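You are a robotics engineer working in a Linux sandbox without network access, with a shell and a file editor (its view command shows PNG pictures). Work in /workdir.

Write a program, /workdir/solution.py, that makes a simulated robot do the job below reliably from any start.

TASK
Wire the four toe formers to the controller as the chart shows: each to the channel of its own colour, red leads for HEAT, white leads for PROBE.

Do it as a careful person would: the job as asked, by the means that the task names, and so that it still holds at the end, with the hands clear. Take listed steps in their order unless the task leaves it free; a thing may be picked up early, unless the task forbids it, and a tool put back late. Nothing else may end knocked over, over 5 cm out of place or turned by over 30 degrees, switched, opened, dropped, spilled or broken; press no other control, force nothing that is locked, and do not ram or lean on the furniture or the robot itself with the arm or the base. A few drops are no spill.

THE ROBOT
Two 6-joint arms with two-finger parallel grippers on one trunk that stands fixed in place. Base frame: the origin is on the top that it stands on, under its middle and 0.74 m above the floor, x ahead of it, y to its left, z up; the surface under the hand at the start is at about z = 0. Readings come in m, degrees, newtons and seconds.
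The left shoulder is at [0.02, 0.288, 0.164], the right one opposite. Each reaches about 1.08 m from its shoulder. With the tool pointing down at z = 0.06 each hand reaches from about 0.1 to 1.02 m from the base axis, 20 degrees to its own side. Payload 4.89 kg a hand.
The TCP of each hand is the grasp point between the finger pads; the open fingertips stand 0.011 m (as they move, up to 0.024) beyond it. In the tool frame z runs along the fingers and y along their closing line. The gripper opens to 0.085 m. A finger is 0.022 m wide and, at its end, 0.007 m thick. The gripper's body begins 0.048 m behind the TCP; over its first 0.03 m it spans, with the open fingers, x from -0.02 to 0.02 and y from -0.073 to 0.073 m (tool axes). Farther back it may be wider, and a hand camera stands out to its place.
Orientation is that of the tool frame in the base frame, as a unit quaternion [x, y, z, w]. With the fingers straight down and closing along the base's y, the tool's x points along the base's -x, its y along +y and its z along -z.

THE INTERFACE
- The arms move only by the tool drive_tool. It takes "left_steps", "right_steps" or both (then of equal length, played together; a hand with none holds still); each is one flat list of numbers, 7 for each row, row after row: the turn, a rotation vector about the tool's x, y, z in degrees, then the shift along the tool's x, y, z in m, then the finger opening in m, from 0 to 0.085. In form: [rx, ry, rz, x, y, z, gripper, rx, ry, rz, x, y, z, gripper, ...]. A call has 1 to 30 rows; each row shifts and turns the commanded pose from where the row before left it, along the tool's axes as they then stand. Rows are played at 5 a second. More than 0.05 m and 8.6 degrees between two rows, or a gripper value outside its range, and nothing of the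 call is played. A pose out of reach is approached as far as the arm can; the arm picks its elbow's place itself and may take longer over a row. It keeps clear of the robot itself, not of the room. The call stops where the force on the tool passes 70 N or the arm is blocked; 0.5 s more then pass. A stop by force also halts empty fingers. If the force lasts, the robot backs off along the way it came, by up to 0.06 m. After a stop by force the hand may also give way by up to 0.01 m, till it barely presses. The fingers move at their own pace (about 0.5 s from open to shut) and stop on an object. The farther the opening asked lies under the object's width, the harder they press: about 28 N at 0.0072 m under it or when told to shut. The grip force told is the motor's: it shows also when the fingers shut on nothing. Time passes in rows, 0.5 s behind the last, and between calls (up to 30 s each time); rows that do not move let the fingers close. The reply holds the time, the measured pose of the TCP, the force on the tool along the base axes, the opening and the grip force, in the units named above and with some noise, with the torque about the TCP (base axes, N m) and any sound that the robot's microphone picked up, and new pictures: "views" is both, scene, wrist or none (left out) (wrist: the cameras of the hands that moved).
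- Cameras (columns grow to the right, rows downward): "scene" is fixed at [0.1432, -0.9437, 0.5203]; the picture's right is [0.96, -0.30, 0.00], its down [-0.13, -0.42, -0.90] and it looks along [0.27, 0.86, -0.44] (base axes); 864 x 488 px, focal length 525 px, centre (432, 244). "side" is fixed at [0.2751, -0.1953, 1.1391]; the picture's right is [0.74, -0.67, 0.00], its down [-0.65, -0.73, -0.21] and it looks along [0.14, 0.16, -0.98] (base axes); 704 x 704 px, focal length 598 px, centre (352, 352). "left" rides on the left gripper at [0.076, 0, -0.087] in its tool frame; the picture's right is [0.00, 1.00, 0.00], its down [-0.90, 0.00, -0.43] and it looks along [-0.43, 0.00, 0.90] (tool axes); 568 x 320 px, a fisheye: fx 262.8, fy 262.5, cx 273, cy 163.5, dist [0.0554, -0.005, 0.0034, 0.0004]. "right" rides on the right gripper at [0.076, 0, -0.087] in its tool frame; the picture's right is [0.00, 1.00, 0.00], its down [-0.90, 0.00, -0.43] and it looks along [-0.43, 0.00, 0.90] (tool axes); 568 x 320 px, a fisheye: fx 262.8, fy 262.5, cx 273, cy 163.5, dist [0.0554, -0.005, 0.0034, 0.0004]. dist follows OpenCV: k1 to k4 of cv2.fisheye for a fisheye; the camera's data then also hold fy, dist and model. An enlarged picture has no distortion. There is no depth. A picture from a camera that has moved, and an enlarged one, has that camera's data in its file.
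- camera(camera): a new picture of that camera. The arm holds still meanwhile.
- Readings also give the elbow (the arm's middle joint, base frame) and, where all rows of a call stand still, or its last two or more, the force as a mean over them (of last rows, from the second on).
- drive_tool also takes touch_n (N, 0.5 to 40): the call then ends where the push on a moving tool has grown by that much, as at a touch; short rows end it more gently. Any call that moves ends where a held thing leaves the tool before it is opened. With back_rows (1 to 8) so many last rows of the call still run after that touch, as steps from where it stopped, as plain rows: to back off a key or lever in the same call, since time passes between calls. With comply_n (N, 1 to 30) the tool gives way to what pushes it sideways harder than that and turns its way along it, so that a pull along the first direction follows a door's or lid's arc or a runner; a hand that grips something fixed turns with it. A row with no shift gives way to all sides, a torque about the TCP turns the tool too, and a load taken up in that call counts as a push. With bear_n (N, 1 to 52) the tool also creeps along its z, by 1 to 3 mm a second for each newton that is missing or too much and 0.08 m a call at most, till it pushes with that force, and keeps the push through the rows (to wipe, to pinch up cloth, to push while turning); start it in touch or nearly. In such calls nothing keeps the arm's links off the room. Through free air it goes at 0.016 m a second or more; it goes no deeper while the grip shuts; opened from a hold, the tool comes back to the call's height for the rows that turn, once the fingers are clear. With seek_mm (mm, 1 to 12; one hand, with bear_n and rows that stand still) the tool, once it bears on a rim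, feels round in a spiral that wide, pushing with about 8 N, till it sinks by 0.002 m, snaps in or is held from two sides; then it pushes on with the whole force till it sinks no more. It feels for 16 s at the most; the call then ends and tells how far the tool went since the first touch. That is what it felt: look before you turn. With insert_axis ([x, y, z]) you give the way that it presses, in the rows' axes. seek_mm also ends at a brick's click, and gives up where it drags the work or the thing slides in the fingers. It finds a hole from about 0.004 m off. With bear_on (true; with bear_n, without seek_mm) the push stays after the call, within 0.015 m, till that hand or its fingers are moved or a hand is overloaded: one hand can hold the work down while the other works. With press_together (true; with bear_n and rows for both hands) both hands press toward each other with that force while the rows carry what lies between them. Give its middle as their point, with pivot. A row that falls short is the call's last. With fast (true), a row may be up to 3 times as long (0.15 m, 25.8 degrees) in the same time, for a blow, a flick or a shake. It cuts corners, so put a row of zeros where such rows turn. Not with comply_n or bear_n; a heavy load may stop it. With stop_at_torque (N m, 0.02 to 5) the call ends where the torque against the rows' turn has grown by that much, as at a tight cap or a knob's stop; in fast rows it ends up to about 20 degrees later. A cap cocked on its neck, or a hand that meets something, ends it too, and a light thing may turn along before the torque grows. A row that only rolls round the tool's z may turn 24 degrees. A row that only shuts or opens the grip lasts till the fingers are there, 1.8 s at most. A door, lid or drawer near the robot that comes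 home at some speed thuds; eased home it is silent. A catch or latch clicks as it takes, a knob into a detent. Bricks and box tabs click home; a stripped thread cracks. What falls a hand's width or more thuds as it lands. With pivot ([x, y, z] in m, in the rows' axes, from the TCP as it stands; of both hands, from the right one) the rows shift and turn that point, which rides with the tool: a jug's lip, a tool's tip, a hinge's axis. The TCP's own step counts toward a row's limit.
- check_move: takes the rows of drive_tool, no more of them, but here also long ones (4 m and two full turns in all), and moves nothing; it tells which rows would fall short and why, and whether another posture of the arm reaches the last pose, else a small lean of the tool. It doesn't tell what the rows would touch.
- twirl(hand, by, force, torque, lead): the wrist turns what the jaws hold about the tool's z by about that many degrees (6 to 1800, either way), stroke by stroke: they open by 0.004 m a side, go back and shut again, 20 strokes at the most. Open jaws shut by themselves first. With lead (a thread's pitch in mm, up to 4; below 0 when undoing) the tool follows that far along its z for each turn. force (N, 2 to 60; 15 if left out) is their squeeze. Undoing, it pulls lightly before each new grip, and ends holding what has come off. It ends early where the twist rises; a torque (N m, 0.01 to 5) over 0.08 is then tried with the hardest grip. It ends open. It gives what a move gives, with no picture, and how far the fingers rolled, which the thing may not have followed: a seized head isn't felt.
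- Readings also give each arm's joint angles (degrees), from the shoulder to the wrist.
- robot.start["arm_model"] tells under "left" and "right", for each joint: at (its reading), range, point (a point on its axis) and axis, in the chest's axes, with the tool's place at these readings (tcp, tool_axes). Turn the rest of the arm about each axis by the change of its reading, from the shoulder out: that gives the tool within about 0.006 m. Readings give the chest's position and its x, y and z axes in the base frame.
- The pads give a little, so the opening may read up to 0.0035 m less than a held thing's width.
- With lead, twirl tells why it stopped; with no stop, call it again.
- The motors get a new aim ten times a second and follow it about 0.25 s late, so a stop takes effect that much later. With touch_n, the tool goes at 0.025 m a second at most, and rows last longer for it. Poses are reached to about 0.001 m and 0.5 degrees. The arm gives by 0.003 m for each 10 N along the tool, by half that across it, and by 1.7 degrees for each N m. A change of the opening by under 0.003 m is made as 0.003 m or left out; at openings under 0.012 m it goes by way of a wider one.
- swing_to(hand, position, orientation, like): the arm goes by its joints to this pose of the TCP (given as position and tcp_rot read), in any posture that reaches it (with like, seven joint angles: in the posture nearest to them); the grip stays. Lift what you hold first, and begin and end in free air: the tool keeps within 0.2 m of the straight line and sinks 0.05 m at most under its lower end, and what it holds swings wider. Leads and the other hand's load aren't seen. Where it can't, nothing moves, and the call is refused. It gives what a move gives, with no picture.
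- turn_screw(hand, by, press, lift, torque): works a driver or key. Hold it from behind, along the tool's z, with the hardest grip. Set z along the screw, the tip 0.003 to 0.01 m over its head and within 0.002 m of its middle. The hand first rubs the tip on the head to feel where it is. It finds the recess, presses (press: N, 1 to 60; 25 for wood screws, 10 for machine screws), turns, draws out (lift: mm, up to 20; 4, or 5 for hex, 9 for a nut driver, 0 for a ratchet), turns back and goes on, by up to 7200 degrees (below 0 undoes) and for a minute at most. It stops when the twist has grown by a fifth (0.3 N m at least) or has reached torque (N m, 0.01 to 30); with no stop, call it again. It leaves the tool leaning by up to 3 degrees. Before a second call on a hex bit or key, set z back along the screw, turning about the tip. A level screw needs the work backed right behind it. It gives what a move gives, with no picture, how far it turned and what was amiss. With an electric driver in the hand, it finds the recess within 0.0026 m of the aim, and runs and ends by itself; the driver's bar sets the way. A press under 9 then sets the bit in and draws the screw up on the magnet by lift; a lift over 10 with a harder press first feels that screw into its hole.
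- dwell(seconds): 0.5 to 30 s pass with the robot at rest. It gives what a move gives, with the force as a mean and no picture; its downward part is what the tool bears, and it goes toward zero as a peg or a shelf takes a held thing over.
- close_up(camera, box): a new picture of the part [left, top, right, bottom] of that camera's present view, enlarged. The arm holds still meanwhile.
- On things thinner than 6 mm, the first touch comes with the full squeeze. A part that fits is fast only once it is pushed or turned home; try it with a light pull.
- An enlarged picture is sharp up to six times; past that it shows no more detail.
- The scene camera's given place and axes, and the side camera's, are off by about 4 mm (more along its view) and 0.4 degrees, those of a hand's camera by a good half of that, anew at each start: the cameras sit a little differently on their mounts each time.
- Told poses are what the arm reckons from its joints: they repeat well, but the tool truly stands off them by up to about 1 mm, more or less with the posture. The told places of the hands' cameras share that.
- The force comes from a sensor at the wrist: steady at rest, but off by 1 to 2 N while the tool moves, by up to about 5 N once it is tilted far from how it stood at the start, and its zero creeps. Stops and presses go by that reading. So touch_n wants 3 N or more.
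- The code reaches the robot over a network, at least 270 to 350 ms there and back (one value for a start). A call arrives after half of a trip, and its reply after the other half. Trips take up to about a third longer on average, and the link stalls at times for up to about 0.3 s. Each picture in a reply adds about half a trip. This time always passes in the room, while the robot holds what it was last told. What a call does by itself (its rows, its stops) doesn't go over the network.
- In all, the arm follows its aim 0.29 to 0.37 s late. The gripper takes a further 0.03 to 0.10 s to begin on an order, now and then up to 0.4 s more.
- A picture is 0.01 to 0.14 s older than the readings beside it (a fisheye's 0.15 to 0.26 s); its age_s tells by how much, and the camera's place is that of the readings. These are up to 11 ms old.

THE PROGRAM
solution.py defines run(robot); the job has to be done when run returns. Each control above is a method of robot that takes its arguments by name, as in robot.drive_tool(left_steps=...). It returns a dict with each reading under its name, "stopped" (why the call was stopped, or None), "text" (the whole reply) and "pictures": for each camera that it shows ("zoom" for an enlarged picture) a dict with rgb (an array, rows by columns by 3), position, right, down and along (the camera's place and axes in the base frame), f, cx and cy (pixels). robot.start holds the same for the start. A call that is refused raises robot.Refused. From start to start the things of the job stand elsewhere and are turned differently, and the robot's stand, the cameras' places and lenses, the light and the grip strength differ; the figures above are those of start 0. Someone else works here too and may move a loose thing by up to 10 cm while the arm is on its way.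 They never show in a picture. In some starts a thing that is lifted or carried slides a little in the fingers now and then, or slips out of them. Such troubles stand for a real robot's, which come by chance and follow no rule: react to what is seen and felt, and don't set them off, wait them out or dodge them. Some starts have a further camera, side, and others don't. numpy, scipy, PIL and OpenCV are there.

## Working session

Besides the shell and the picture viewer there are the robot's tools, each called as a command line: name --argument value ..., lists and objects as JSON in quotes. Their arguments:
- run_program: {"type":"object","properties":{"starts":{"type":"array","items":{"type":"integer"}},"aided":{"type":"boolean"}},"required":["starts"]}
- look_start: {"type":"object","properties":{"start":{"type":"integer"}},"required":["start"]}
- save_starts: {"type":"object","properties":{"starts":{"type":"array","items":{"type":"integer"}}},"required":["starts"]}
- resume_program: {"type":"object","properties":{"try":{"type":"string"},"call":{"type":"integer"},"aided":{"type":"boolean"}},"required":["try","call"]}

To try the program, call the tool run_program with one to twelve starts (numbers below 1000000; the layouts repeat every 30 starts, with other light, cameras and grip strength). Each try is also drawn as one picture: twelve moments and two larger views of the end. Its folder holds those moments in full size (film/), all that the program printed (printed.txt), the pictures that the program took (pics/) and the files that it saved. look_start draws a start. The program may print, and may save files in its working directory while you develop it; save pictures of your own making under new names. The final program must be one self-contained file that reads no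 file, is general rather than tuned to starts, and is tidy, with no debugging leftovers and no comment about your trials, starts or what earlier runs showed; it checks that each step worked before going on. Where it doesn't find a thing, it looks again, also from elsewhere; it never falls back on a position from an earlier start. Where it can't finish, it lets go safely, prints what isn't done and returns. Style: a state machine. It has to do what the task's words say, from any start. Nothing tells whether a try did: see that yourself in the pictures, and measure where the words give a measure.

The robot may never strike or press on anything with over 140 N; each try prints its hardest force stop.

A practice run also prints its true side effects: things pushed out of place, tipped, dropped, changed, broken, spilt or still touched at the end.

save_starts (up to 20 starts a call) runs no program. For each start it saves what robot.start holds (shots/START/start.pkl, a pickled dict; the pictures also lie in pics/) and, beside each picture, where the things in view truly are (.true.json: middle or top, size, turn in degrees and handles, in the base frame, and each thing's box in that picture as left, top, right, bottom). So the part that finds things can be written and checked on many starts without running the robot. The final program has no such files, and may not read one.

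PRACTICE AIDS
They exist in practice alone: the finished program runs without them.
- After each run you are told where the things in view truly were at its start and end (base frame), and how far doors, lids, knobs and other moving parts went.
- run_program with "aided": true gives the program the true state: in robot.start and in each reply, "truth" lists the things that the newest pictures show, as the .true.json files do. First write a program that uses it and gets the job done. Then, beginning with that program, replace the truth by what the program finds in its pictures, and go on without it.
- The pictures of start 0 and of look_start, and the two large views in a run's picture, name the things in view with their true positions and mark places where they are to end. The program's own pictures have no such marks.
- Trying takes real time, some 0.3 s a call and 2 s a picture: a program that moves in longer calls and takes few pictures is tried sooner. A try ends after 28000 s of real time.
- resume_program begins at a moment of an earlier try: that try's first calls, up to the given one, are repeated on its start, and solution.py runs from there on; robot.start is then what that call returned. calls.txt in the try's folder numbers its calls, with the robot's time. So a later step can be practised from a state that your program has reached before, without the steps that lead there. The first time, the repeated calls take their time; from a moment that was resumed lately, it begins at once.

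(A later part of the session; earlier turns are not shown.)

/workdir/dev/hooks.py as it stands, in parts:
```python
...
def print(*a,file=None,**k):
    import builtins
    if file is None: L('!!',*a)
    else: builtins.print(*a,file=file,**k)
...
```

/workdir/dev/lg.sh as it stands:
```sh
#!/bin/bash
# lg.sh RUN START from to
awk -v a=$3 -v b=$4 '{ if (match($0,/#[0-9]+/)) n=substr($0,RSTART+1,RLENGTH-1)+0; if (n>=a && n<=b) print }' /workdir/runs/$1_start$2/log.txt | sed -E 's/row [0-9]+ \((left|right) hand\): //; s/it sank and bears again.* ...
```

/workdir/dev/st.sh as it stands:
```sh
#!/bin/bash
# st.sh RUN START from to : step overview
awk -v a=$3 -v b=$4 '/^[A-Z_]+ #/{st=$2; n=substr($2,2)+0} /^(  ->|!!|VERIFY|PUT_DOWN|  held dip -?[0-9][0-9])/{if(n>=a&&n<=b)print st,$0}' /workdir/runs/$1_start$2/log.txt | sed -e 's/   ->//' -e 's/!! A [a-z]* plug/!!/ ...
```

```bash
cd /workdir; dev/lg.sh 028 33 260 310; python3 dev/sh.py -s 400 -c 4 028:33:z276,z290,z302,z316
```

```text
CHOOSE #260 t602
  -> yellow HEAT 2nd (40,173) -74 0.92 curl -103 mate (214,5) d1.0 T0
INSPECT #260 t602
   #261 l n10  tip[334.6  -4.9 227. ] F[0.4 1.9 1.2] w26.0 
  grasp [296.8  57.9] -74 along -4 0.026 12.0 z4.5    0.92
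TAKE #263 t607
   #264 l n7  tip[295.1  61.5  24.2] F[1.  2.1 1.4] w26.0 
   #265 l n7 touch tip[295.7  61.8   4.6] F[0.8 2.1 1. ] w26.0 
   #266 l n2  tip[295.7  61.9   4.7] F[0.5 2.4 1.5] w13.9 
CARRY #266 t615
   #267 l n16  tip[359.9 128.8  65.1] F[0.1 1.5 0.2] w13.9 
INSERT #267 t619
!! CHAOS slip low
   #268 l n2  tip[359.5 128.9  65.2] F[0.2 1.7 0.7] w20.1 
   #269 l n2  tip[359.5 128.9  65.2] F[0.1 1.8 0.7] w0.0 
!! A red plug slipped out of the fingers.
   #270 l n2  tip[359.5 128.9  65.2] F[0.3 1.6 0.6] w22.0 
   #271 l n2  tip[359.6 128.6  95.5] F[0.3 1.9 0.5] w22.0 
SURVEY #271 t625
   #272 l n4  tip[359.8 128.7 210.1] F[0.1 2.2 0.7] w22.0 
   #273 l n7  tip[369.9 171.1 394.9] F[0.9 1.8 0. ] w85.3 
CHOOSE #275 t629
  -> yellow HEAT 2nd (92,88) -34 0.86 curl -144 mate (214,5) d1.8 T0
INSPECT #275 t629
   #276 l n7  tip[443.3  69.1 227.6] F[0.7 1.8 1.1] w26.0 
  grasp [379.3 111.8] -35 along -4 0.022 12.0 z8.0  entry [-10. -18.] 0.86
TAKE #278 t634
   #279 l n6  tip[360.8 102.7  42.6] F[0.5 2.1 1.6] w0.0 
   #280 l n9 touch tip[376.2 114.5  18.9] F[0.6 2.  0.9] w0.0 
   #281 l n2  tip[376.1 114.4  18.8] F[0.8 1.7 0.9] w22.0 
   #282 l n5 touch tip[376.4 114.3  14.7] F[0.7 1.4 2. ] w22.0 the force on the tool changed by as much as was asked
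   #283 l n3  tip[376.5 114.4  15.8] F[0.2 1.7 1.2] w22.0 
!! A red plug could not be taken.
   #284 l n2  tip[376.4 114.4  15.8] F[0.5 1.7 1.3] w22.0 
   #285 l n2  tip[376.4 114.4  46.1] F[0.5 1.7 0.5] w22.0 
   #286 l n28 touch tip[375.8 114.8 208.6] F[0.6 2.  0.3] w22.0 
SURVEY #286 t655
   #287 l n7  tip[369.1 170.9 394.2] F[0.4 1.9 0.4] w85.3 
CHOOSE #289 t657
  -> yellow HEAT 2nd (107,68) -26 0.90 curl -149 mate (214,5) d5.4 T1
INSPECT #289 t657
   #290 l n7  tip[468.6  93.6 225.6] F[0.5 1.8 0.5] w26.0 
  grasp [400.9 126.4] -25 along -4 0.022 12.0 z8.0    0.90
TAKE #292 t662
   #293 l n7  tip[396.4 128.6  23.2] F[0.4 2.  1.8] w22.0 
   #294 l n7 touch tip[396.6 128.3   7.2] F[1.5 1.  3. ] w22.3 
   #295 l n2  tip[398.1 111.7  19. ] F[0.2 2.8 0.4] w1.9 the force on the tool passed its limit at 192 N (the readings are from
!! A red plug could not be taken.
   #296 l n2  tip[398.3 111.5  19. ] F[0.2 2.1 0.5] w22.0 
   #297 l n3  tip[398.  111.2  49.4] F[0.  2.1 0.8] w22.0 
   #298 l n27 touch tip[397.7 111.9 211.4] F[0.3 1.7 0.4] w22.0 
SURVEY #298 t679
   #299 l n7  tip[370.  172.  396.5] F[0.4 0.9 0.6] w85.3 
CHOOSE #301 t682
  -> yellow HEAT 2nd (70,46) -34 0.92 curl -144 mate (214,5) d2.2 T0
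INSPECT #301 t682
   #302 l n8  tip[485.4  48.  228.8] F[0.6 1.8 0.7] w26.4 
  grasp [422.5  89.5] -34 along -7 0.022 12.0 z8.0  entry [ 2. 18.] 0.92
TAKE #304 t686
   #305 l n5  tip[434.3 103.6  43. ] F[0.3 2.  1.5] w0.0 
   #306 l n10 touch tip[416.5  93.7  19.7] F[1.  2.8 1. ] w0.0 
   #307 l n2  tip[416.7  93.9  19.9] F[1.4 3.1 1.7] w21.7 
   #308 l n5 touch tip[416.8  93.9  17.3] F[0.6 3.  1.7] w21.7 the force on the tool changed by as much as was asked
   #309 l n3  tip[416.8  94.1  18.5] F[0.6 2.6 1.4] w22.0 
!! A red plug could not be taken.
   #310 l n2  tip[416.8  94.1  18.5] F[0.3 2.6 1.7] w22.0 
```

View /workdir/v/a.png

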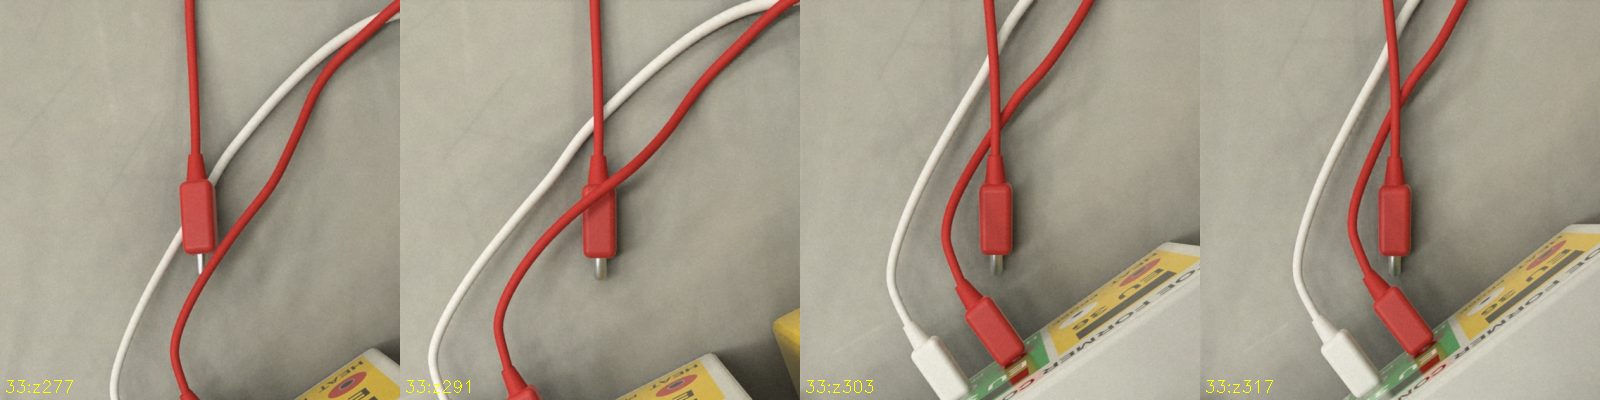

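```bash
cd /workdir; python3 dev/sh.py -s 330 -c 5 028:33:z124,z130,z148,z154,z375,z381,z397,z420,z442,z485; cp v/a.png v/b.png;  python3 dev/sh.py -s 300 -c 3 028:33:b123,b147,b374,b396,b419,b741; python3 -c "
import cv2,numpy as np
a=cv2.imread('v/a.png');b=cv2.imread('v/b.png');W=max(a.shape[1],b.shape[1])
cv2.imwrite('v/a.png',np.vstack([np.pad(i,((0,0),(0,W-i.shape[1]),(0,0))) for i in (b,a)]))"; dev/lg.sh 028 33 127 143
```

```text
CHOOSE #127 t300
  -> green PROBE 1st (293,186) -54 0.96 curl 66 mate (277,198) d9.8 T2
INSPECT #127 t300
PINCH #127 t300
!! A white plug is hemmed in, so its cable is taken.
   #128 check left hand would fall short: row 2 (row 2: the arm would meet the robot's body; short by 0.038 m and 0.0 degree
   #129 check left hand would fall short: row 1, 2 (row 1: the arm would meet the robot's body; short by 0.017 m and 2.0 deg
   #131 l n4  tip[301.1 288.2 226.1] F[0.5 1.1 0.4] w26.4 
TAKE #132 t304
   #133 l n6  tip[262.3 353.6  23.4] F[-0.1  0.2  1.1] w16.4 
   #134 l n8 touch tip[263.6 353.6   3.7] F[-0.2  0.6  1.1] w16.4 
   #135 l n2  tip[263.6 353.6   3.6] F[-0.1  0.7  0.7] w3.1 
HOIST #135 t311
   #136 l n22  tip[364.2 319.7 439.4] F[ 0.1  0.6 -0.2] w3.1 
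BRING #136 t317
   #137 l n12  tip[364.8  98.5 439.4] F[0.5 0.3 0. ] w3.1 
   #138 l n24  tip[369.8 298.7  64. ] F[0.8 0.6 0.9] w3.1 
PUT_DOWN #138 t326
   #139 l n10  tip[329.7 239.   64.1] F[0.1 1.  0.3] w3.1 
   #140 l n1  tip[329.6 239.3  34.4] F[0.9 0.6 0.7] w3.1 
   #141 l n9 touch tip[330.3 239.1   2.9] F[0.8 0.9 0.6] w3.1 
   #142 l n2  tip[330.4 239.1   2.9] F[0.3 1.2 0.8] w22.3 
   #143 l n2  tip[330.3 239.2  33.6] F[0.1 0.9 0.2] w22.3 
SURVEY #143 t336
```

View /workdir/v/a.png

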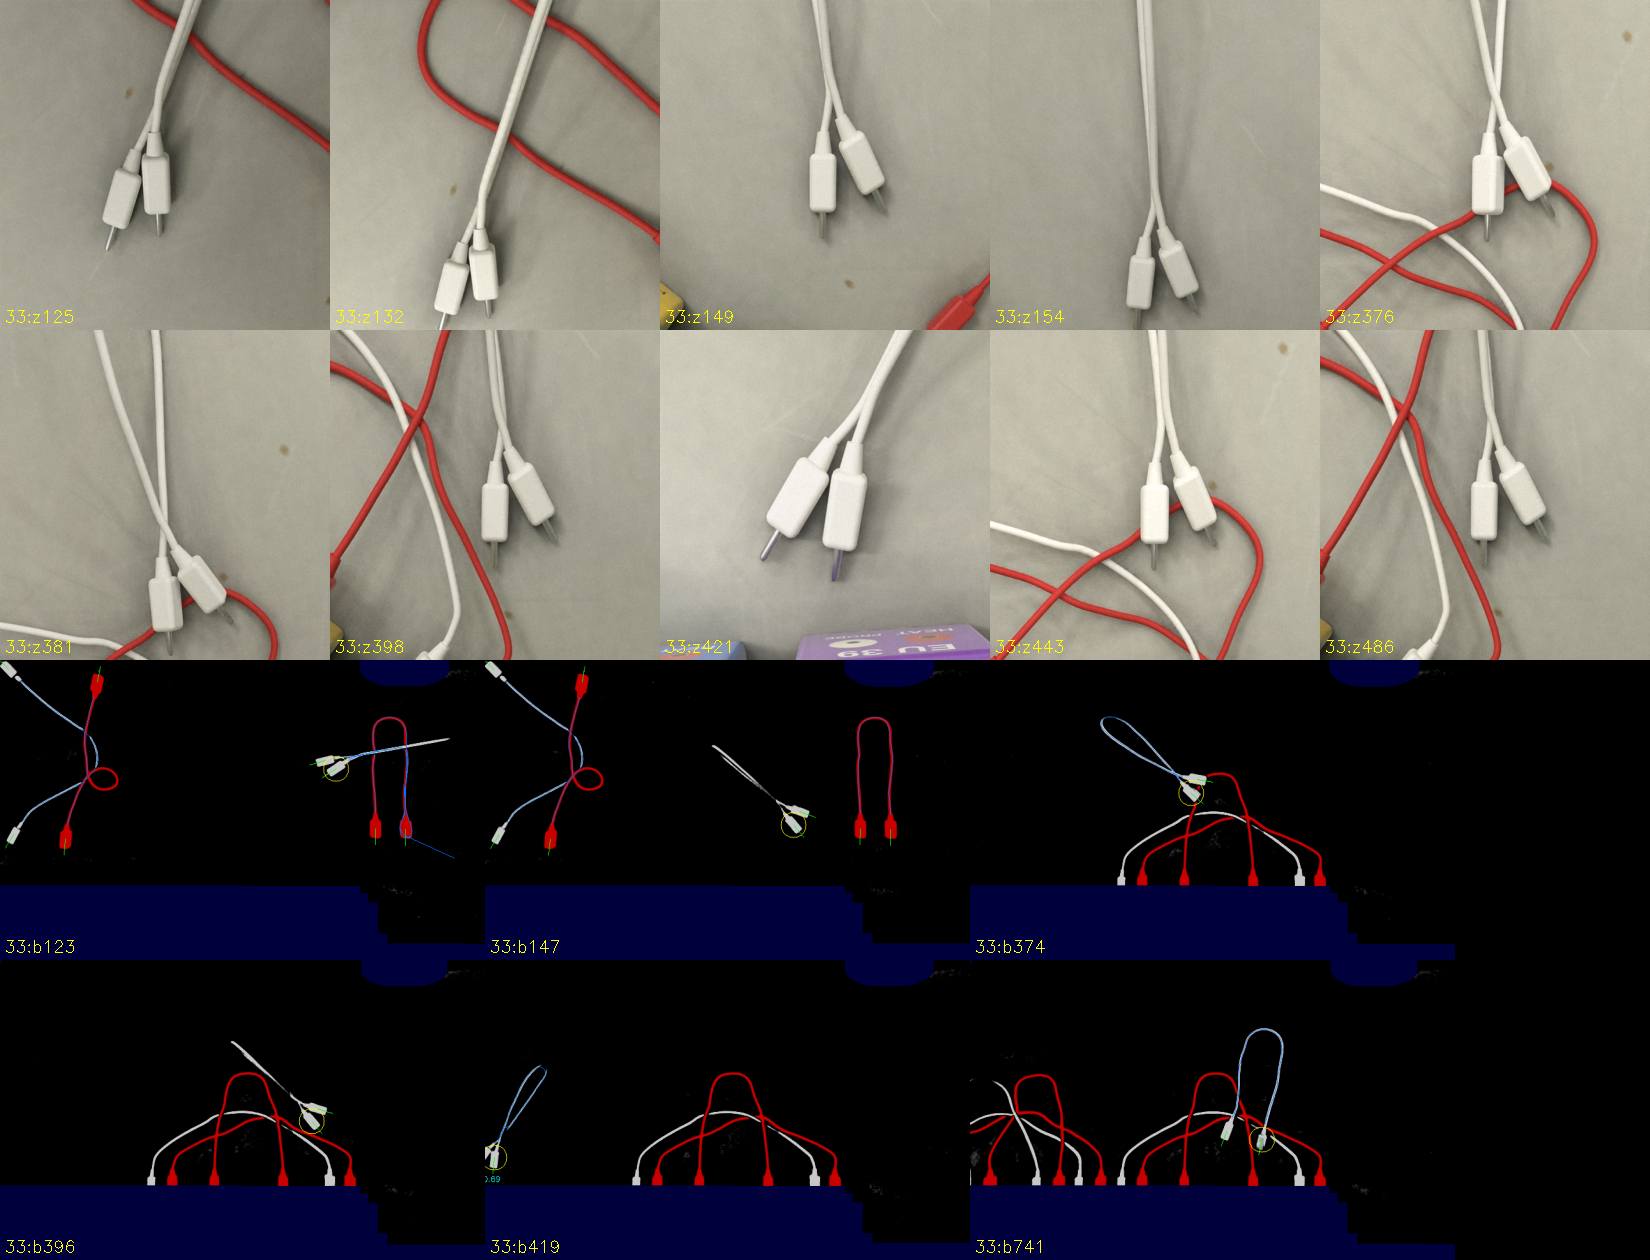

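```bash
cd /workdir; for s in 30 31 32 42 46 47 48 49; do echo "== $s"; awk '/^[A-Z_]+ #/{st=$2} /^  ->/{d=$0; sub(/ [01]\.[0-9][0-9] curl.*/,"",d); sub(/  -> /,"",d); ds=st} /^!!/{m=$0; sub(/!! (A [a-z]* plug )?/,"",m); sub(/, so its.*/,"",m); sub(/ out of the.*/,"",m); sub(/could not be taken./,"NOTAKE",m); if(ds!=last){printf "\n%s %s:",ds,d; last=ds} printf " [%s]",m}' runs/028_start$s/log.txt | grep -v "^$" | grep -E "NOTAKE|hemmed|snap into|caught|not where|\]: \[slipped|: \[slipped" | grep -v "CHAOS pinch\] \[is hemmed in\]$" | cut -c1-110; done
```

```text
== 30
#160 aside white (-6,200) -40: [NOTAKE]
#178 aside white (39,184) -24: [is hemmed in]
#195 green HEAT 1st (-129,106) 16: [NOTAKE]
== 31
#91 aside white (57,99) 10: [NOTAKE]
#350 blue PROBE 1st (415,-64) -90: [NOTAKE]
#362 blue PROBE 1st (598,-68) -39: [NOTAKE]
#532 purple HEAT 1st (393,126) -76: [is hemmed in]
== 32
#271 yellow PROBE 2nd (-15,168) -66: [NOTAKE]
#542 purple PROBE 2nd (57,166) -84: [NOTAKE]
#554 purple PROBE 2nd (58,164) -83: [NOTAKE]
#568 purple PROBE 2nd (59,164) -85: [is hemmed in]
#598 purple PROBE 2nd (94,83) -38: [NOTAKE]
== 42
#68 aside white (58,191) -40: [NOTAKE]
#326 blue PROBE 2nd (128,171) -114: [NOTAKE]
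#338 blue PROBE 2nd (128,171) -114: [NOTAKE]
#352 blue PROBE 2nd (127,174) -113: [is hemmed in]
#367 blue PROBE 2nd (57,176) -104: [NOTAKE]
#379 blue PROBE 2nd (59,178) -104: [NOTAKE]
#393 blue PROBE 2nd (61,178) -104: [is hemmed in]
#408 blue PROBE 2nd (52,170) -86: [CHAOS flip] [NOTAKE]
== 46
#161 green PROBE 2nd (137,167) -70: [CHAOS slip low] [did not snap into its socket of green PROBE.]
#199 green PROBE 2nd (94,98) 11: [NOTAKE]
#211 green PROBE 2nd (95,98) 11: [NOTAKE]
#225 green PROBE 2nd (97,97) 11: [is hemmed in]
#241 green PROBE 2nd (63,144) -8: [NOTAKE]
#253 green PROBE 2nd (59,144) -17: [NOTAKE]
#267 green PROBE 2nd (84,135) -3: [is hemmed in]
#401 yellow PROBE 1st (162,152) 30: [NOTAKE]
#578 blue PROBE 1st (527,5) 31: [NOTAKE]
#647 purple HEAT 1st (517,20) -65: [NOTAKE]
== 47
== 48
== 49
#421 purple HEAT 1st (521,-67) 17: [NOTAKE]
#433 purple HEAT 1st (523,-59) 13: [NOTAKE]
#485 purple HEAT 1st (183,127) -56: [NOTAKE]
```

```bash
cd /workdir; dev/st.sh 028 44 0 1000 | awk '{sub(/ [01]\.[0-9][0-9] curl [-0-9]*/,""); sub(/ d[0-9.]* /," "); print}' | awk '/!!|PUT_DOWN|held/{sub(/^#[0-9]* /,""); sub(/ #[0-9]* t[0-9]*/,""); printf " |%s",$0; next} {printf "\n%s",$0}' | cut -c1-150
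```

```text
#17 aside white (95,69) -1 mate (46,69) T0
#34 aside red (175,130) -11 mate (128,139) T0 |!! CHAOS slip high |!! slipped out of the fingers.
#51 aside white (273,75) -28 mate (231,100) T0
#68 aside red (176,199) -89 mate (185,241) T0 |!! CHAOS flip
#85 VERIFY #85 t212
#89 aside white (79,47) -18 mate (33,62) T0 |!! CHAOS slip high |!! slipped out of the fingers.
#106 aside red (185,61) -23 mate (141,78) T0
#123 aside white (311,58) -5 mate (263,65) T0
#140 aside red (122,116) -50 mate (127,365) T0
#157 green PROBE 1st (79,264) -129 mate (64,230) T0
#176 green PROBE 2nd (97,160) -84 mate (287,8) T0 |!! CHAOS flip |PUT_DOWN
#193 green PROBE 2nd (219,135) -68 mate (287,8) T0
#210 green HEAT 1st (-34,68) -46 mate (-18,315) T0
#229 green HEAT 2nd (135,168) -112 mate (319,7) T0 |!! CHAOS flip |!! could not be taken.
#241 green HEAT 2nd (135,167) -114 mate (319,7) T1 |!! could not be taken.
#255 green HEAT 2nd (137,172) -125 mate (319,7) T2 |!! is hemmed in. |PUT_DOWN
#270 green HEAT 2nd (60,173) -94 mate (319,7) T0
#287 yellow PROBE 1st (-115,69) -34 mate (-140,329) T0 |!! CHAOS no snap
#305 yellow PROBE 1st (191,175) 30 mate (17,169) T0
#324 yellow PROBE 2nd (1,171) -77 mate (181,7) T0 |!! CHAOS pinch |!! is hemmed in. |PUT_DOWN
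#339 yellow PROBE 2nd (-70,111) -75 mate (181,7) T0 |!! CHAOS flip |PUT_DOWN
#354 yellow PROBE 2nd (-22,174) -82 mate (181,7) T0 |!! CHAOS pinch |!! is hemmed in. |PUT_DOWN
#369 yellow PROBE 2nd (-82,111) -74 mate (181,7) T0
#386 yellow HEAT 1st (-181,78) -5 mate (-106,332) T0
#405 yellow HEAT 2nd (72,161) -80 mate (213,7) T0
#420 VERIFY #420 t978
#428 blue PROBE 1st (564,-64) -28 mate (517,189) T0 |!! could not be taken.
#442 blue HEAT 1st (536,-59) 40 single T0 |!! could not be taken.
#456 blue HEAT 1st (357,-5) 3 mate (405,-2) T0
#458 blue HEAT 1st (405,-2) 7 mate (357,-5) T0
#479 blue HEAT 2nd (76,170) -81 mate (281,4) T0
#496 blue PROBE 1st (566,-68) -32 mate (517,189) T0
#498 blue PROBE 1st (596,-65) -33 single T0 |!! could not be taken.
#512 blue PROBE 1st (-94,87) 0 single T0 |!! is not where it was seen.
#517 blue PROBE 1st (563,190) -135 mate (572,-47) T0 |PUT_DOWN
#541 blue PROBE 1st (82,118) -81 mate (313,154) T0 |!! CHAOS pinch |!! is hemmed in. |!! could not be taken.
#552 blue PROBE 1st (313,154) 81 mate (82,118) T0
#571 blue PROBE 2nd (222,126) -102 mate (312,5) T0
#588 purple PROBE 1st (546,-49) -36 mate (517,189) T0 |!! could not be taken.
#602 purple PROBE 1st (567,-66) -30 mate (517,189) T1
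#621 purple PROBE 2nd (68,176) -73 mate (207,5) T0
#638 purple HEAT 1st (474,155) 147 mate (518,-74) T0 |!! CHAOS pinch |!! is hemmed in. |!! CHAOS slip high |PUT_DOWN |!! slipped out of the fingers.
#656 purple HEAT 1st (415,83) -160 mate (545,116) T0 |!! could not be taken.
#673 purple HEAT 1st (545,116) -175 mate (414,81) T0 |PUT_DOWN
#696 blue PROBE 2nd (103,59) -8 mate (312,5) T0 |!! is not where it was seen.
#704 blue PROBE 2nd (95,64) -15 mate (301,10) T0 |!! is not where it was seen.
#709 blue PROBE 2nd (103,59) -8 mate (312,5) T1 |!! is not where it was seen.
#717 blue PROBE 2nd (95,63) -13 mate (301,10) T0 |!! is not where it was seen.
#725 blue PROBE 2nd (94,61) -14 mate (301,10) T0 |!! is not where it was seen.
#730 blue PROBE 2nd (103,58) -8 mate (312,5) T1 |!! is not where it was seen.
#738 blue PROBE 2nd (95,64) -15 mate (301,10) T0 |!! is not where it was seen.
#746 blue PROBE 2nd (94,62) -14 mate (301,10) T0 |!! is not where it was seen.
#754 blue PROBE 2nd (95,64) -15 mate (301,10) T0 |!! CHAOS pinch |!! is hemmed in. |PUT_DOWN
#778 purple PROBE 2nd (90,42) -10 mate (207,5) T0 |!! CHAOS pinch |!! is hemmed in. |PUT_DOWN
#794 purple PROBE 2nd (0,152) -79 mate (207,5) T0 |!! CHAOS slip low |!! slipped out of the fingers.
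#809 purple PROBE 2nd (80,107) -37 mate (207,5) T0
#828 purple HEAT 1st (122,235) 135 single T0 |!! CHAOS no snap
#848 purple HEAT 1st (174,141) 47 mate (-49,164) T0
#871 purple HEAT 2nd (15,155) -170 mate (175,5) T0 |!! CHAOS pinch |!! is hemmed in. |PUT_DOWN
#886 purple HEAT 2nd (-34,179) -91 mate (175,5) T0
#899 VERIFY #899 t2042
```

```bash
cd /workdir; cat > dev/notake.sh <<'EOF'
#!/bin/bash
for d in $(ls -d /workdir/runs/$1_start* | sort -t t -k4 -n); do s=${d##*start}; awk -v s=$s '/^INSPECT/{n=$2;g=""} /grasp/{g=$0; sub(/  grasp +\[[^]]*\]/,"",g); sub(/ entry .*\]/," entry",g)} /^TAKE/{k=0;tk=1} /^   #/&&tk{k++; l[k]=$0} /could not/{for(i=k-1;i<=k;i++){sub(/.*tip\[ *[-0-9.]+ +[-0-9.]+ +/,"",l[i]); sub(/the force on the tool changed.*/,"T",l[i])}; print s n g" | "l[k-1]" | "l[k]; tk=0}' $d/log.txt | sed -E 's/ +/ /g' | cut -c1-140; done
EOF
chmod +x dev/notake.sh; dev/notake.sh 028
```

```text
30#160 -40 along -1 0.022 -14.0 z8.4 entry 0.94 | 14. ] F[ 0.6 -0.4 0.5] w22.0 T | 15.1] F[ 0.6 -0.7 -0.2] w22.0 
30#195 12 along -4 0.022 12.0 z4.5 entry 0.82 | 17.2] F[ 0.9 1.1 -1.2] w22.0 T | 18.6] F[ 1.1 0.7 -1. ] w22.0 
31#91 12 along -4 0.026 12.0 z4.5 0.91 | 21.4] F[-0.5 -0.1 0.2] w26.0 | 3.1] F[0.1 1.2 3.6] w25.5 
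31#350 79 along -4 0.026 12.0 z4.5 0.96 | 3.7] F[-0.9 -0.8 0.2] w26.5 | 3.6] F[-0.7 -0.8 0.2] w17.7 
31#362 35 along -4 0.022 12.0 z8.0 entry 0.87 | 18.4] F[ 0.1 -1.2 1.3] w22.1 T | 19.7] F[-0.2 -1.2 0.1] w22.1 
32#271 -64 along -4 0.022 12.0 z8.0 entry 0.96 | 11.6] F[0.3 0.5 0.5] w22.0 | 11.6] F[ 0.3 -0.1 0. ] w0.0 
32#542 85 along -4 0.026 12.0 z4.5 0.96 | 4.5] F[ 0.5 -0.8 -0.1] w25.6 | 4.6] F[ 0.5 -0.8 -0.1] w18.8 
32#554 85 along -4 0.026 12.0 z8.0 entry 0.98 | 7.4] F[ 0.1 -1. -0.3] w26.0 | 7.6] F[ 0.3 -0.8 0.4] w19.6 
32#598 42 along -4 0.022 12.0 z8.0 entry 0.99 | 12.9] F[ 0.5 -1.2 -0.1] w22.0 T | 14.2] F[ 0. -1.7 -0.2] w22.0 
33#275 -35 along -4 0.022 12.0 z8.0 entry 0.86 | 14.7] F[0.7 1.4 2. ] w22.0 T | 15.8] F[0.2 1.7 1.2] w22.0 
33#289 -25 along -4 0.022 12.0 z8.0 0.90 | 7.2] F[1.5 1. 3. ] w22.3 | 19. ] F[0.2 2.8 0.4] w1.9 the force on the tool passed its limit at 19
33#301 -34 along -7 0.022 12.0 z8.0 entry 0.92 | 17.3] F[0.6 3. 1.7] w21.7 T | 18.5] F[0.6 2.6 1.4] w22.0 
33#743 -20 along -4 0.022 12.0 z8.0 entry 0.98 | 17.2] F[0.2 2.7 1.9] w22.0 T | 18.4] F[0.4 2.6 1.3] w22.0 
42#68 42 along -4 0.019 12.0 z4.5 entry 0.94 | 16.5] F[-0.3 0.2 0.1] w18.8 T | 17.6] F[-0.5 0. -0.2] w18.8 
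42#326 115 along -4 0.026 12.0 z4.5 0.94 | 5.7] F[-0.1 -0.3 -0.4] w26.0 | 5.7] F[ 0.1 -0.2 -0.2] w19.2 
42#338 115 along -4 0.026 12.0 z8.0 entry 0.95 | 8. ] F[0. 0. 0.1] w26.0 | 8.2] F[ 0.1 -0.2 0.6] w19.6 
42#367 105 along -4 0.026 12.0 z4.5 0.86 | 3.1] F[ 0.2 0.1 -0.2] w25.6 | 3.1] F[ 0.2 0.2 -0.2] w19.6 
42#379 108 along -4 0.026 12.0 z8.0 entry 0.92 | 15.8] F[0.5 0.2 0.9] w26.0 T | 16.7] F[ 0.1 -0.2 -0.3] w26.0 
42#408 89 along -4 0.026 12.0 z4.5 FLIP 0.87 | 4. ] F[-0.8 0.2 0.4] w26.0 | 4.1] F[-0.9 0.3 0.3] w19.6 
44#229 -113 along -4 0.026 12.0 z4.5 FLIP 0.90 | 3.3] F[ 1.2 -0.5 0.4] w26.4 | 3.4] F[ 1.2 -0.2 0.8] w19.2 
44#241 -115 along -4 0.026 12.0 z8.0 entry 0.90 | 15.7] F[1.3 0.2 1.6] w26.0 T | 17. ] F[1.2 0.6 0.2] w26.0 
44#428 30 along -4 0.019 12.0 z8.0 entry 0.95 | 16.2] F[ 0.1 -0.6 0.9] w18.8 T | 17.7] F[ 0.3 -0.2 -0.1] w18.8 
44#442 -37 along -4 0.022 12.0 z4.5 entry 0.84 | 13.1] F[0.1 0. 0.2] w22.0 T | 14.1] F[ 0.2 0.4 -0.3] w22.0 
44#498 34 along -7 0.022 12.0 z4.5 entry 0.96 | 9.7] F[ 0. -0.2 1.1] w22.0 T | 10.8] F[ 0.2 0.2 -0.2] w22.0 
44#541 | 23.9] F[ 0.1 0. -0.2] w16.0 | 2.3] F[0.1 0.1 2.2] w16.0 
44#588 37 along -4 0.022 12.0 z4.5 entry 0.95 | 10.2] F[ 0.6 -0.2 1.1] w22.0 T | 11.1] F[ 0.1 0. -0.2] w22.0 
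44#656 161 along -4 0.026 12.0 z4.5 FLIP 0.86 | 5.2] F[-0.2 0.3 0. ] w25.6 | 5.5] F[-0.2 0.3 0.7] w19.6 
46#199 12 along -4 0.026 12.0 z4.5 0.90 | 4.2] F[-0.1 0.6 0.5] w26.0 | 4.3] F[-0.2 0.8 1. ] w19.6 
46#211 12 along -4 0.026 12.0 z8.0 entry 0.91 | 6. ] F[ 0.3 0.4 -0.2] w26.0 | 6. ] F[0.3 0.2 0. ] w19.6 
46#241 -9 along -4 0.026 12.0 z4.5 0.79 | 4. ] F[0.9 0.5 0.4] w25.6 | 4.1] F[0.5 0.5 1.1] w19.6 
46#253 -15 along -4 0.026 12.0 z8.0 entry 0.74 | 17. ] F[-1.6 0.5 4. ] w26.0 T | 18. ] F[0.5 0.7 0.4] w26.0 
46#401 31 along -4 0.022 12.0 z4.5 entry 0.95 | 17.3] F[0.8 0.7 0.5] w22.1 T | 18.6] F[1.1 0.9 0.2] w22.1 
46#578 -29 along -4 0.022 12.0 z8.0 entry 0.89 | 10.7] F[ 0.8 0.7 -0.4] w22.1 | 10.7] F[ 0.5 0.6 -0.6] w0.0 
46#647 56 along -1 0.022 12.0 z8.0 entry 0.81 | 11.1] F[0.6 0.6 0.5] w22.1 | 11.1] F[0.6 0.6 0. ] w0.0 
49#421 -17 along -4 0.026 12.0 z4.5 0.62 | 3.4] F[-0.4 0.3 0.6] w26.3 | 3.5] F[ 0.2 -0.1 1.2] w18.8 
49#433 -10 along -4 0.026 12.0 z8.0 entry 0.69 | 6.1] F[ 0. -0.2 1.1] w26.0 | 6.1] F[-0.2 0. 1. ] w0.0 
49#485 62 along -4 0.022 12.0 z8.0 entry 0.85 | 16.9] F[-0.7 -0.2 2.4] w22.1 T | 17.7] F[-1.2 0.1 0.8] w22.1 
```

```bash
cd /workdir; python3 dev/sh.py -s 300 -c 6 028:42:z69,z327,z339,z368,z380,z409 028:44:z230,z242,z429,z443,z499,z589 028:32:z272,z543,z555,z599 028:31:z92,z351 028:46:z200,z242,z402,z579 028:49:z422,z486
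```

```text
(no output)
```

View /workdir/v/a.png

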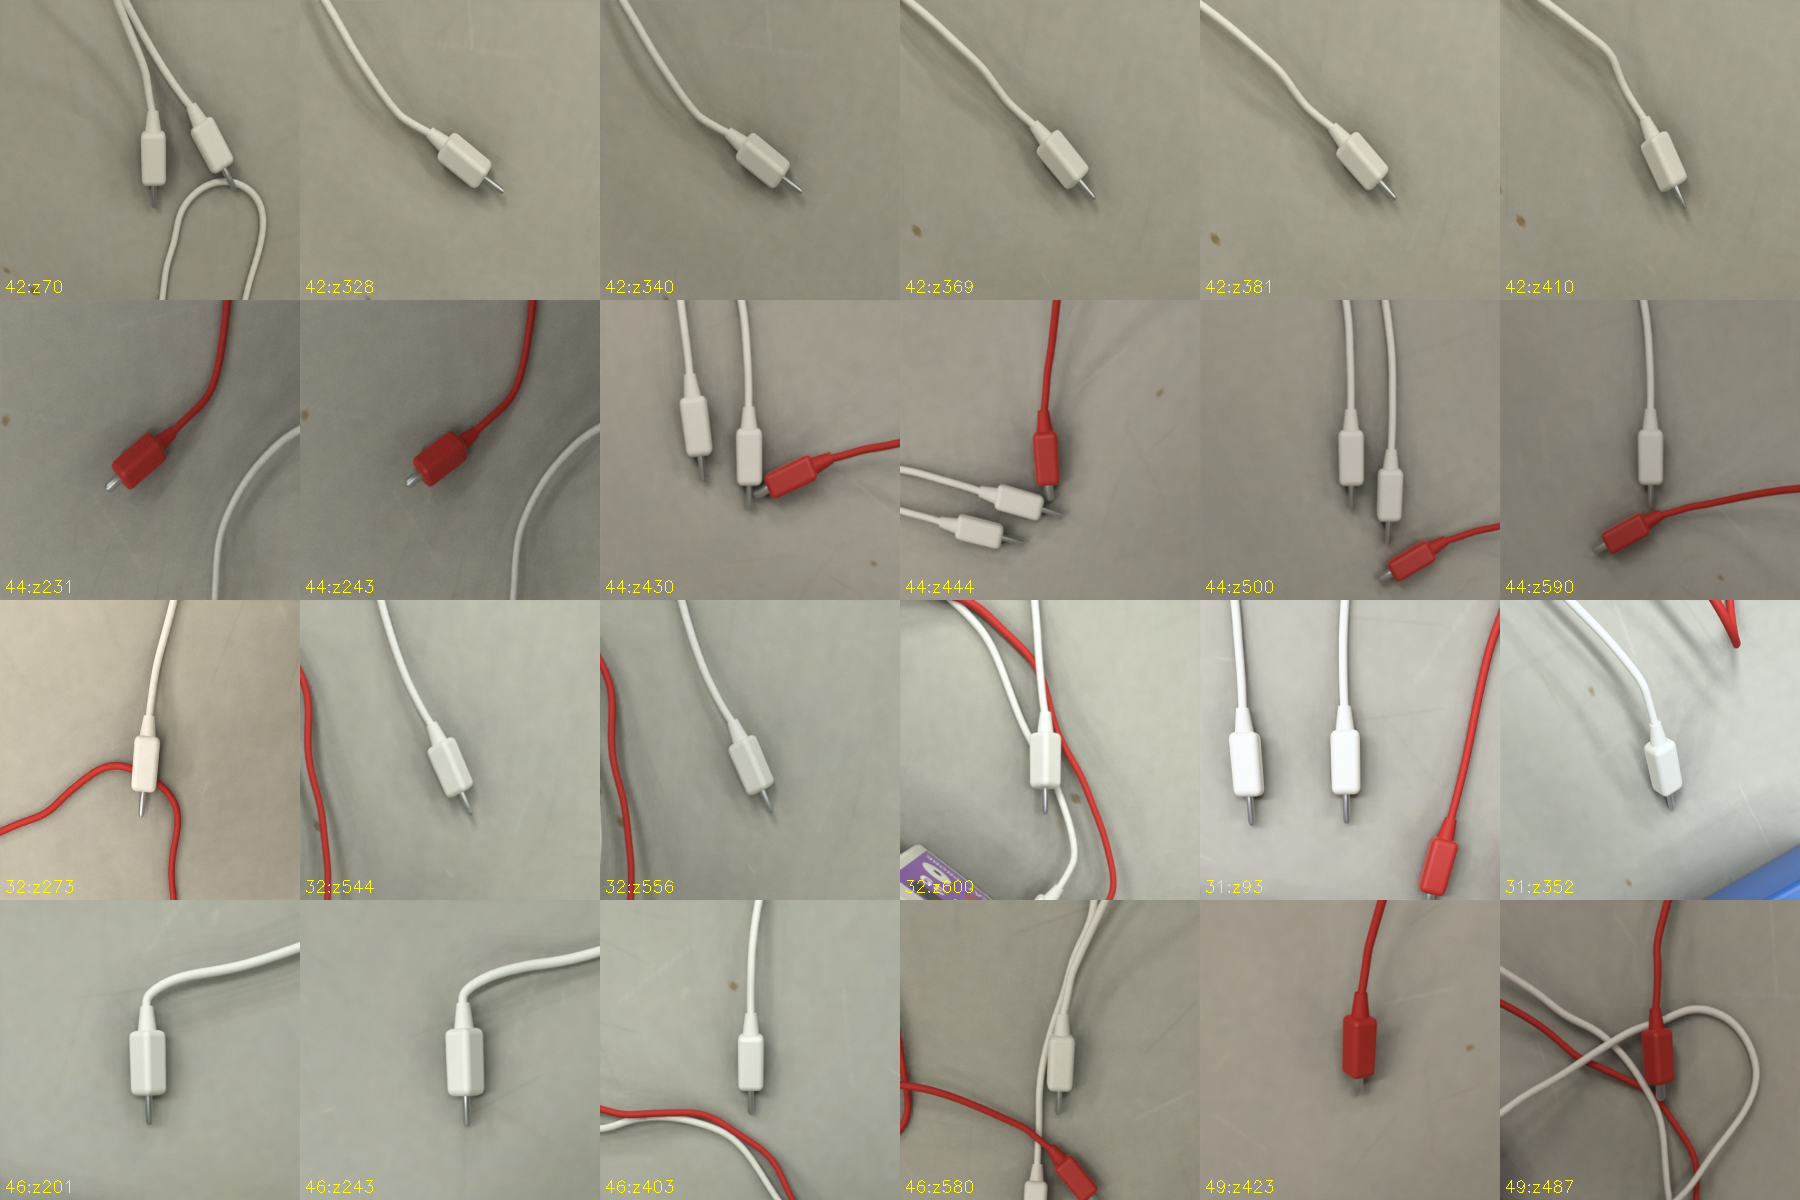

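```bash
cd /workdir; grep -H "passed its limit\|blocked" runs/*/log.txt | sed -E 's/runs\///; s/\/log.txt: +/ /; s/the force on the tool passed its limit//; s/\(the readings.*//' | cut -c1-130; python3 - <<'EOF'
import re,glob,numpy as np
rows=[]
for f in sorted(glob.glob('/workdir/runs/02[48]_start*/log.txt')):
    L=open(f).read().split('\n')
    for i,l in enumerate(L):
        if l.startswith('TAKE'):
            c=[]
            for m in L[i+1:]:
                if not m.startswith('   #'): break
                r=re.search(r'#(\d+) .*?(touch)? tip\[(.*?)\] F\[(.*?)\] w([\d.]+)(.*)',m); c.append((int(r[1]),'touch' in m[:22],np.array(r[3].split(),float),np.array(r[4].split(),float),float(r[5]),r[6]))
            ks=[k for k in range(len(c)) if c[k][1]]
            if not ks or ks[-1]==0: continue
            k=ks[-1]
            if 'changed' in c[k][5] or k+1>=len(c): continue
            d=c[k][3]-c[k-1][3]
            rows.append((np.linalg.norm(d),d[2],f.split('/')[-2],c[k][0],c[k][2][2],c[-1][4],'entry' in L[i-1]))
n=np.array([r[0] for r in rows]); print(len(rows),np.percentile(n,[50,90,97,99]))
for r in sorted(rows,reverse=True)[:16]: print('%.1f dz %.1f %s #%d z%.1f w%.1f %s'%r)
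EOF
```

```text
011_start0 #146 r n2 seek_ tip[ 459.  -158.    30.7] F[-1.2  0.4 -2.4] w14.0  at 70 N 
011_start0 #147 r n8  tip[ 459.  -157.9   30.6] F[-2.8 -1.2  0.7] w14.0  at 70 N 
011_start0 #192 r n8  tip[ 459.  -157.9   26.7] F[-2.3 -0.9  0.3] w14.0  at 70 N 
014_start11 #106 l n11  tip[343.7 107.5 130.1] F[ 0.7 -1.   1.3] w75.7  at 87 N 
014_start12 #431 r n2  tip[ 357.1 -231.8   15. ] F[-1.7  0.1  4.9] w2.9  at 198 N 
014_start4 #218 r n12  tip[343.5 -90.4 133.5] F[ 0.8  0.1 -0.1] w71.3  at 82 N 
014_start6 #206 r n11  tip[ 354.4 -277.5  159.9] F[-0.5  0.2 -0.9] w76.4  at 92 N 
017_start7 #122 l n2  tip[347.9 113.6  14.7] F[ 0.  -0.9  6.7] w14.8  at 70 N 
018_start0 #100 r n14  tip[ 458.9 -154.4   75.2] F[-3.3  0.4  2.3] w21.6  at 72 N 
018_start11 #96 r n14  tip[ 459.6 -151.6   71.8] F[-3.8 -0.8  2.9] w22.3  at 76 N 
018_start11 #99 r n13  tip[ 460.1 -224.1   71.6] F[-1.3 -1.4 -0.6] w35.7  at 73 N 
018_start13 #94 r n15  tip[ 458.5 -151.    72.7] F[-1.8 -0.2 -0.1] w33.2  at 83 N 
018_start13 #97 r n13  tip[ 459.3 -232.6   78. ] F[-1.1  2.6  0.3] w31.6  at 77 N 
018_start15 #96 r n13  tip[ 458.2 -153.6   76.1] F[-3.7  1.4  0.6] w21.6  at 76 N 
018_start4 #94 r n15  tip[459.  -68.5  75.1] F[-2.7  1.1  1.5] w24.5  at 100 N 
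018_start5 #94 r n16  tip[ 458.  -132.8   80.3] F[1.2 0.7 0.3] w27.2  at 76 N 
018_start6 #97 r n15  tip[ 458.  -165.3   77.5] F[-2.2  3.2  1.2] w30.5  at 76 N 
018_start6 #100 r n13  tip[ 457.2 -226.4   80. ] F[-1.7  0.8  1. ] w25.9  at 70 N 
028_start33 #295 l n2  tip[398.1 111.7  19. ] F[0.2 2.8 0.4] w1.9  at 192 N 
549 [0.6        1.13666042 1.51074709 1.65884691]
2.7 dz -0.5 028_start32 #201 z4.4 w14.1 False
1.9 dz 0.8 028_start32 #257 z3.6 w14.1 False
1.9 dz 1.2 028_start33 #294 z7.2 w1.9 False
1.8 dz 1.6 028_start33 #521 z2.5 w13.9 True
1.7 dz 1.6 024_start5 #94 z2.7 w14.0 False
1.7 dz 0.6 028_start32 #291 z8.5 w14.1 False
1.6 dz 1.5 028_start30 #342 z0.5 w2.8 False
1.6 dz 1.4 028_start32 #167 z4.1 w14.1 False
1.6 dz -0.7 028_start48 #378 z3.3 w14.0 False
1.6 dz 1.4 028_start32 #347 z0.7 w2.5 False
1.6 dz 1.2 028_start44 #111 z3.7 w14.1 False
1.6 dz 1.4 024_start17 #563 z4.2 w14.0 False
1.5 dz 0.4 028_start44 #412 z3.4 w14.1 True
1.5 dz 0.3 028_start48 #515 z4.8 w14.0 False
1.5 dz 1.4 024_start14 #77 z3.1 w14.1 False
1.5 dz -1.3 024_start6 #205 z4.4 w14.0 False
```

```bash
cd /workdir; cat > solution.py <<'EOF'
import numpy as np
def run(robot):
    def step(w):
        r=robot.drive_tool(left_steps=[0,0,0,0,0,0,w]*2,views="none")
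        print('ask',w,'w',r['left_grip_width'],'gf',r['left_grip_force'],'F',r['left_contact_force'],r['left_position'],r['stopped'])
        return r
    print(robot.start['left_position'],robot.start['left_contact_force'],robot.start['left_grip_width'],robot.start['left_grip_force'])
    robot.close_up(camera='left',box=[213,170,333,300])
    for w in (0.0188,0.0156,0.0124):
        r=step(w)
        if r['left_grip_force']>3 or r['stopped']: break
    robot.close_up(camera='left',box=[213,170,333,300])
    step(0.022)
EOF
sed -n 292,296p runs/028_start33/calls.txt
```

```text
292 662.6 s check_move
293 664.9 s drive_tool
294 667.3 s drive_tool
295 668.7 s drive_tool
296 670.3 s drive_tool
```

resume_program --try "028_start33" --call 294

```text
start 33: the program ran to its end; ended at 673 s after 5 calls; force stops 0; side effects: tf heat37 lead b is still touched; tf heat36 lead is still touched; picture: runs/029_start33/film.png
truly, at the start (base frame, m): red heater lead middle [0.273, 0.403, 0.003]; red heater plug middle [0.377, 0.426, 0.007], turned -91.0 degrees; red heater plug middle [0.377, 0.378, 0.007], turned -91.0 degrees; white probe lead middle [0.317, -0.267, 0.003]; white probe plug middle [0.416, -0.223, 0.007], turned -79.0 degrees; white probe plug middle [0.425, -0.27, 0.007], turned -79.0 degrees; red heater lead middle [0.207, 0.096, 0.003]; red heater plug middle [0.31, 0.123, 0.007], turned -89.0 degrees; red heater plug middle [0.311, 0.075, 0.007], turned -89.0 degrees; white probe lead middle [0.287, 0.002, 0.003]; white probe plug middle [0.395, -0.004, 0.007], turned -106.0 degrees; white probe plug middle [0.382, -0.05, 0.007], turned -106.0 degrees; red heater lead middle [0.387, -0.363, 0.003]; red heater plug middle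 [0.494, -0.366, 0.007], turned -105.0 degrees; red heater plug middle [0.481, -0.412, 0.007], turned -105.0 degrees; white probe lead middle [0.256, 0.231, 0.003]
truly, at the end (base frame, m): red heater lead middle [0.332, 0.208, 0.011]; red heater plug middle [0.456, 0.23, 0.034], turned -90.0 degrees; red heater plug middle [0.4, 0.131, 0.007], turned -113.0 degrees; white probe lead middle [0.41, -0.494, 0.004]; white probe plug middle [0.323, -0.387, 0.009], turned 27.0 degrees; white probe plug middle [0.53, -0.427, 0.008], turned -52.0 degrees; red heater lead middle [0.392, 0.202, 0.017]; red heater plug middle [0.456, 0.33, 0.034], turned 28.0 degrees; red heater plug middle [0.455, 0.067, 0.034], turned -60.0 degrees; white probe lead middle [0.411, -0.622, 0.011]; white probe plug middle [0.277, -0.611, 0.007], turned -88.0 degrees; white probe plug middle [0.521, -0.575, 0.008], turned 99.0 degrees; red heater lead middle [0.387, -0.363, 0.003]; red heater plug middle [0.494, -0.366, 0.007], turned -105.0 degrees; red heater plug middle [0.481, -0.412, 0.007], turned -105.0 degrees; white probe lead middle [0.347, -0.014, 0.022]
[0.3919, 0.1303, 0.0302] [1.5, 1.0, 3.0] 0.0223 1.9
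ask 0.0188 w 0.0192 gf 1.3 F [0.9, 0.6, 2.7] [0.3926, 0.1311, 0.0306] None
ask 0.0156 w 0.017 gf 3.2 F [1.1, 1.0, 3.8] [0.393, 0.1309, 0.0304] None
ask 0.022 w 0.0223 gf 0.0 F [0.2, 1.7, 2.4] [0.3929, 0.1308, 0.0305] None
```

```bash
cd /workdir; dev/lg.sh 014 12 422 432; dev/lg.sh 017 7 114 123; python3 dev/sh.py -s 400 -c 4 014:12:z424 017:7:z114; echo; grep -A6 "^PINCH" runs/028_start*/log.txt | grep -c TAKE; awk '/^PINCH/{p=1} /^SURVEY/{p=0} p&&/^(HOIST|PUT_DOWN|!! A.*could not)/{print prev; p=0} {prev=$0}' runs/028_start*/log.txt | sed -E 's/.* w/w/' | sort | uniq -c | tr '\n' ' '
```

```text
CHOOSE #423 t810
  -> blue HEAT 2nd [ 357.5 -235.5] -55 0.70 to [ 468.3 -358.3]
INSPECT #423 t810
   #424 r n9  tip[ 400.2 -297.1  226.9] F[-0.3 -0.1  0.6] w26.4 
  grasp [ 359.  -237.2] -55 along -4 0.022 12.0 z8.0 entry [-16. -18.] 0.92
TAKE #426 t815
   #427 r n6  tip[ 334.3 -234.6   41.4] F[ 0.3 -0.1  0.7] w0.0 
   #428 r n10 touch tip[ 356.6 -233.8   17.7] F[-0.7 -0.2  0.3] w0.0 
   #429 r n2  tip[ 356.5 -233.9   17.7] F[-0.2 -0.1  0.2] w22.0 
   #430 r n4 touch tip[ 356.4 -233.8    7.5] F[-0.3 -0.3  2.6] w22.4 
   #431 r n2  tip[ 357.1 -231.8   15. ] F[-1.7  0.1  4.9] w2.9 the force on the tool passed its limit at 198 N (the readings are from
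!! blue HEAT: the grasp failed
   #432 r n2  tip[ 356.9 -231.4   15. ] F[0.6 0.7 4.5] w21.6 
   #114 l n7  tip[426.9 128.3 225.9] F[ 0.5  0.8 -0.3] w25.6 
  grasp [351.9 114.1] 11 along -4 0.022 12.0 z8.0 entry [-25.  18.] 0.95
TAKE #116 t223
   #117 l n6  tip[322.8 126.9  41.2] F[0.4 0.1 0.4] w0.0 
   #118 l n11 touch tip[346.5 113.1  17.9] F[0.  0.8 0.4] w0.0 
   #119 l n2  tip[346.5 113.2  17.9] F[-0.2  0.8  0.3] w22.0 
   #120 l n5 touch tip[347.4 113.4  10.2] F[0.7 1.1 1.2] w22.0 the force on the tool changed by as much as was asked
   #121 l n3  tip[347.3 113.6  11.4] F[0.3 0.7 0.8] w22.0 
   #122 l n2  tip[347.9 113.6  14.7] F[ 0.  -0.9  6.7] w14.8 the force on the tool passed its limit at 70 N (the readings are from 
PUT_DOWN #122 t236
   #123 l n10  tip[301.8 143.2  33.2] F[9.6 6.6 0.5] w2.8  pop
!! green PROBE: the plug slipped out of the fingers

47
      1 w16.0        2 w2.3        3 w2.4        6 w2.5        6 w2.8        5 w2.9       10 w3.1       14 w3.2  
```

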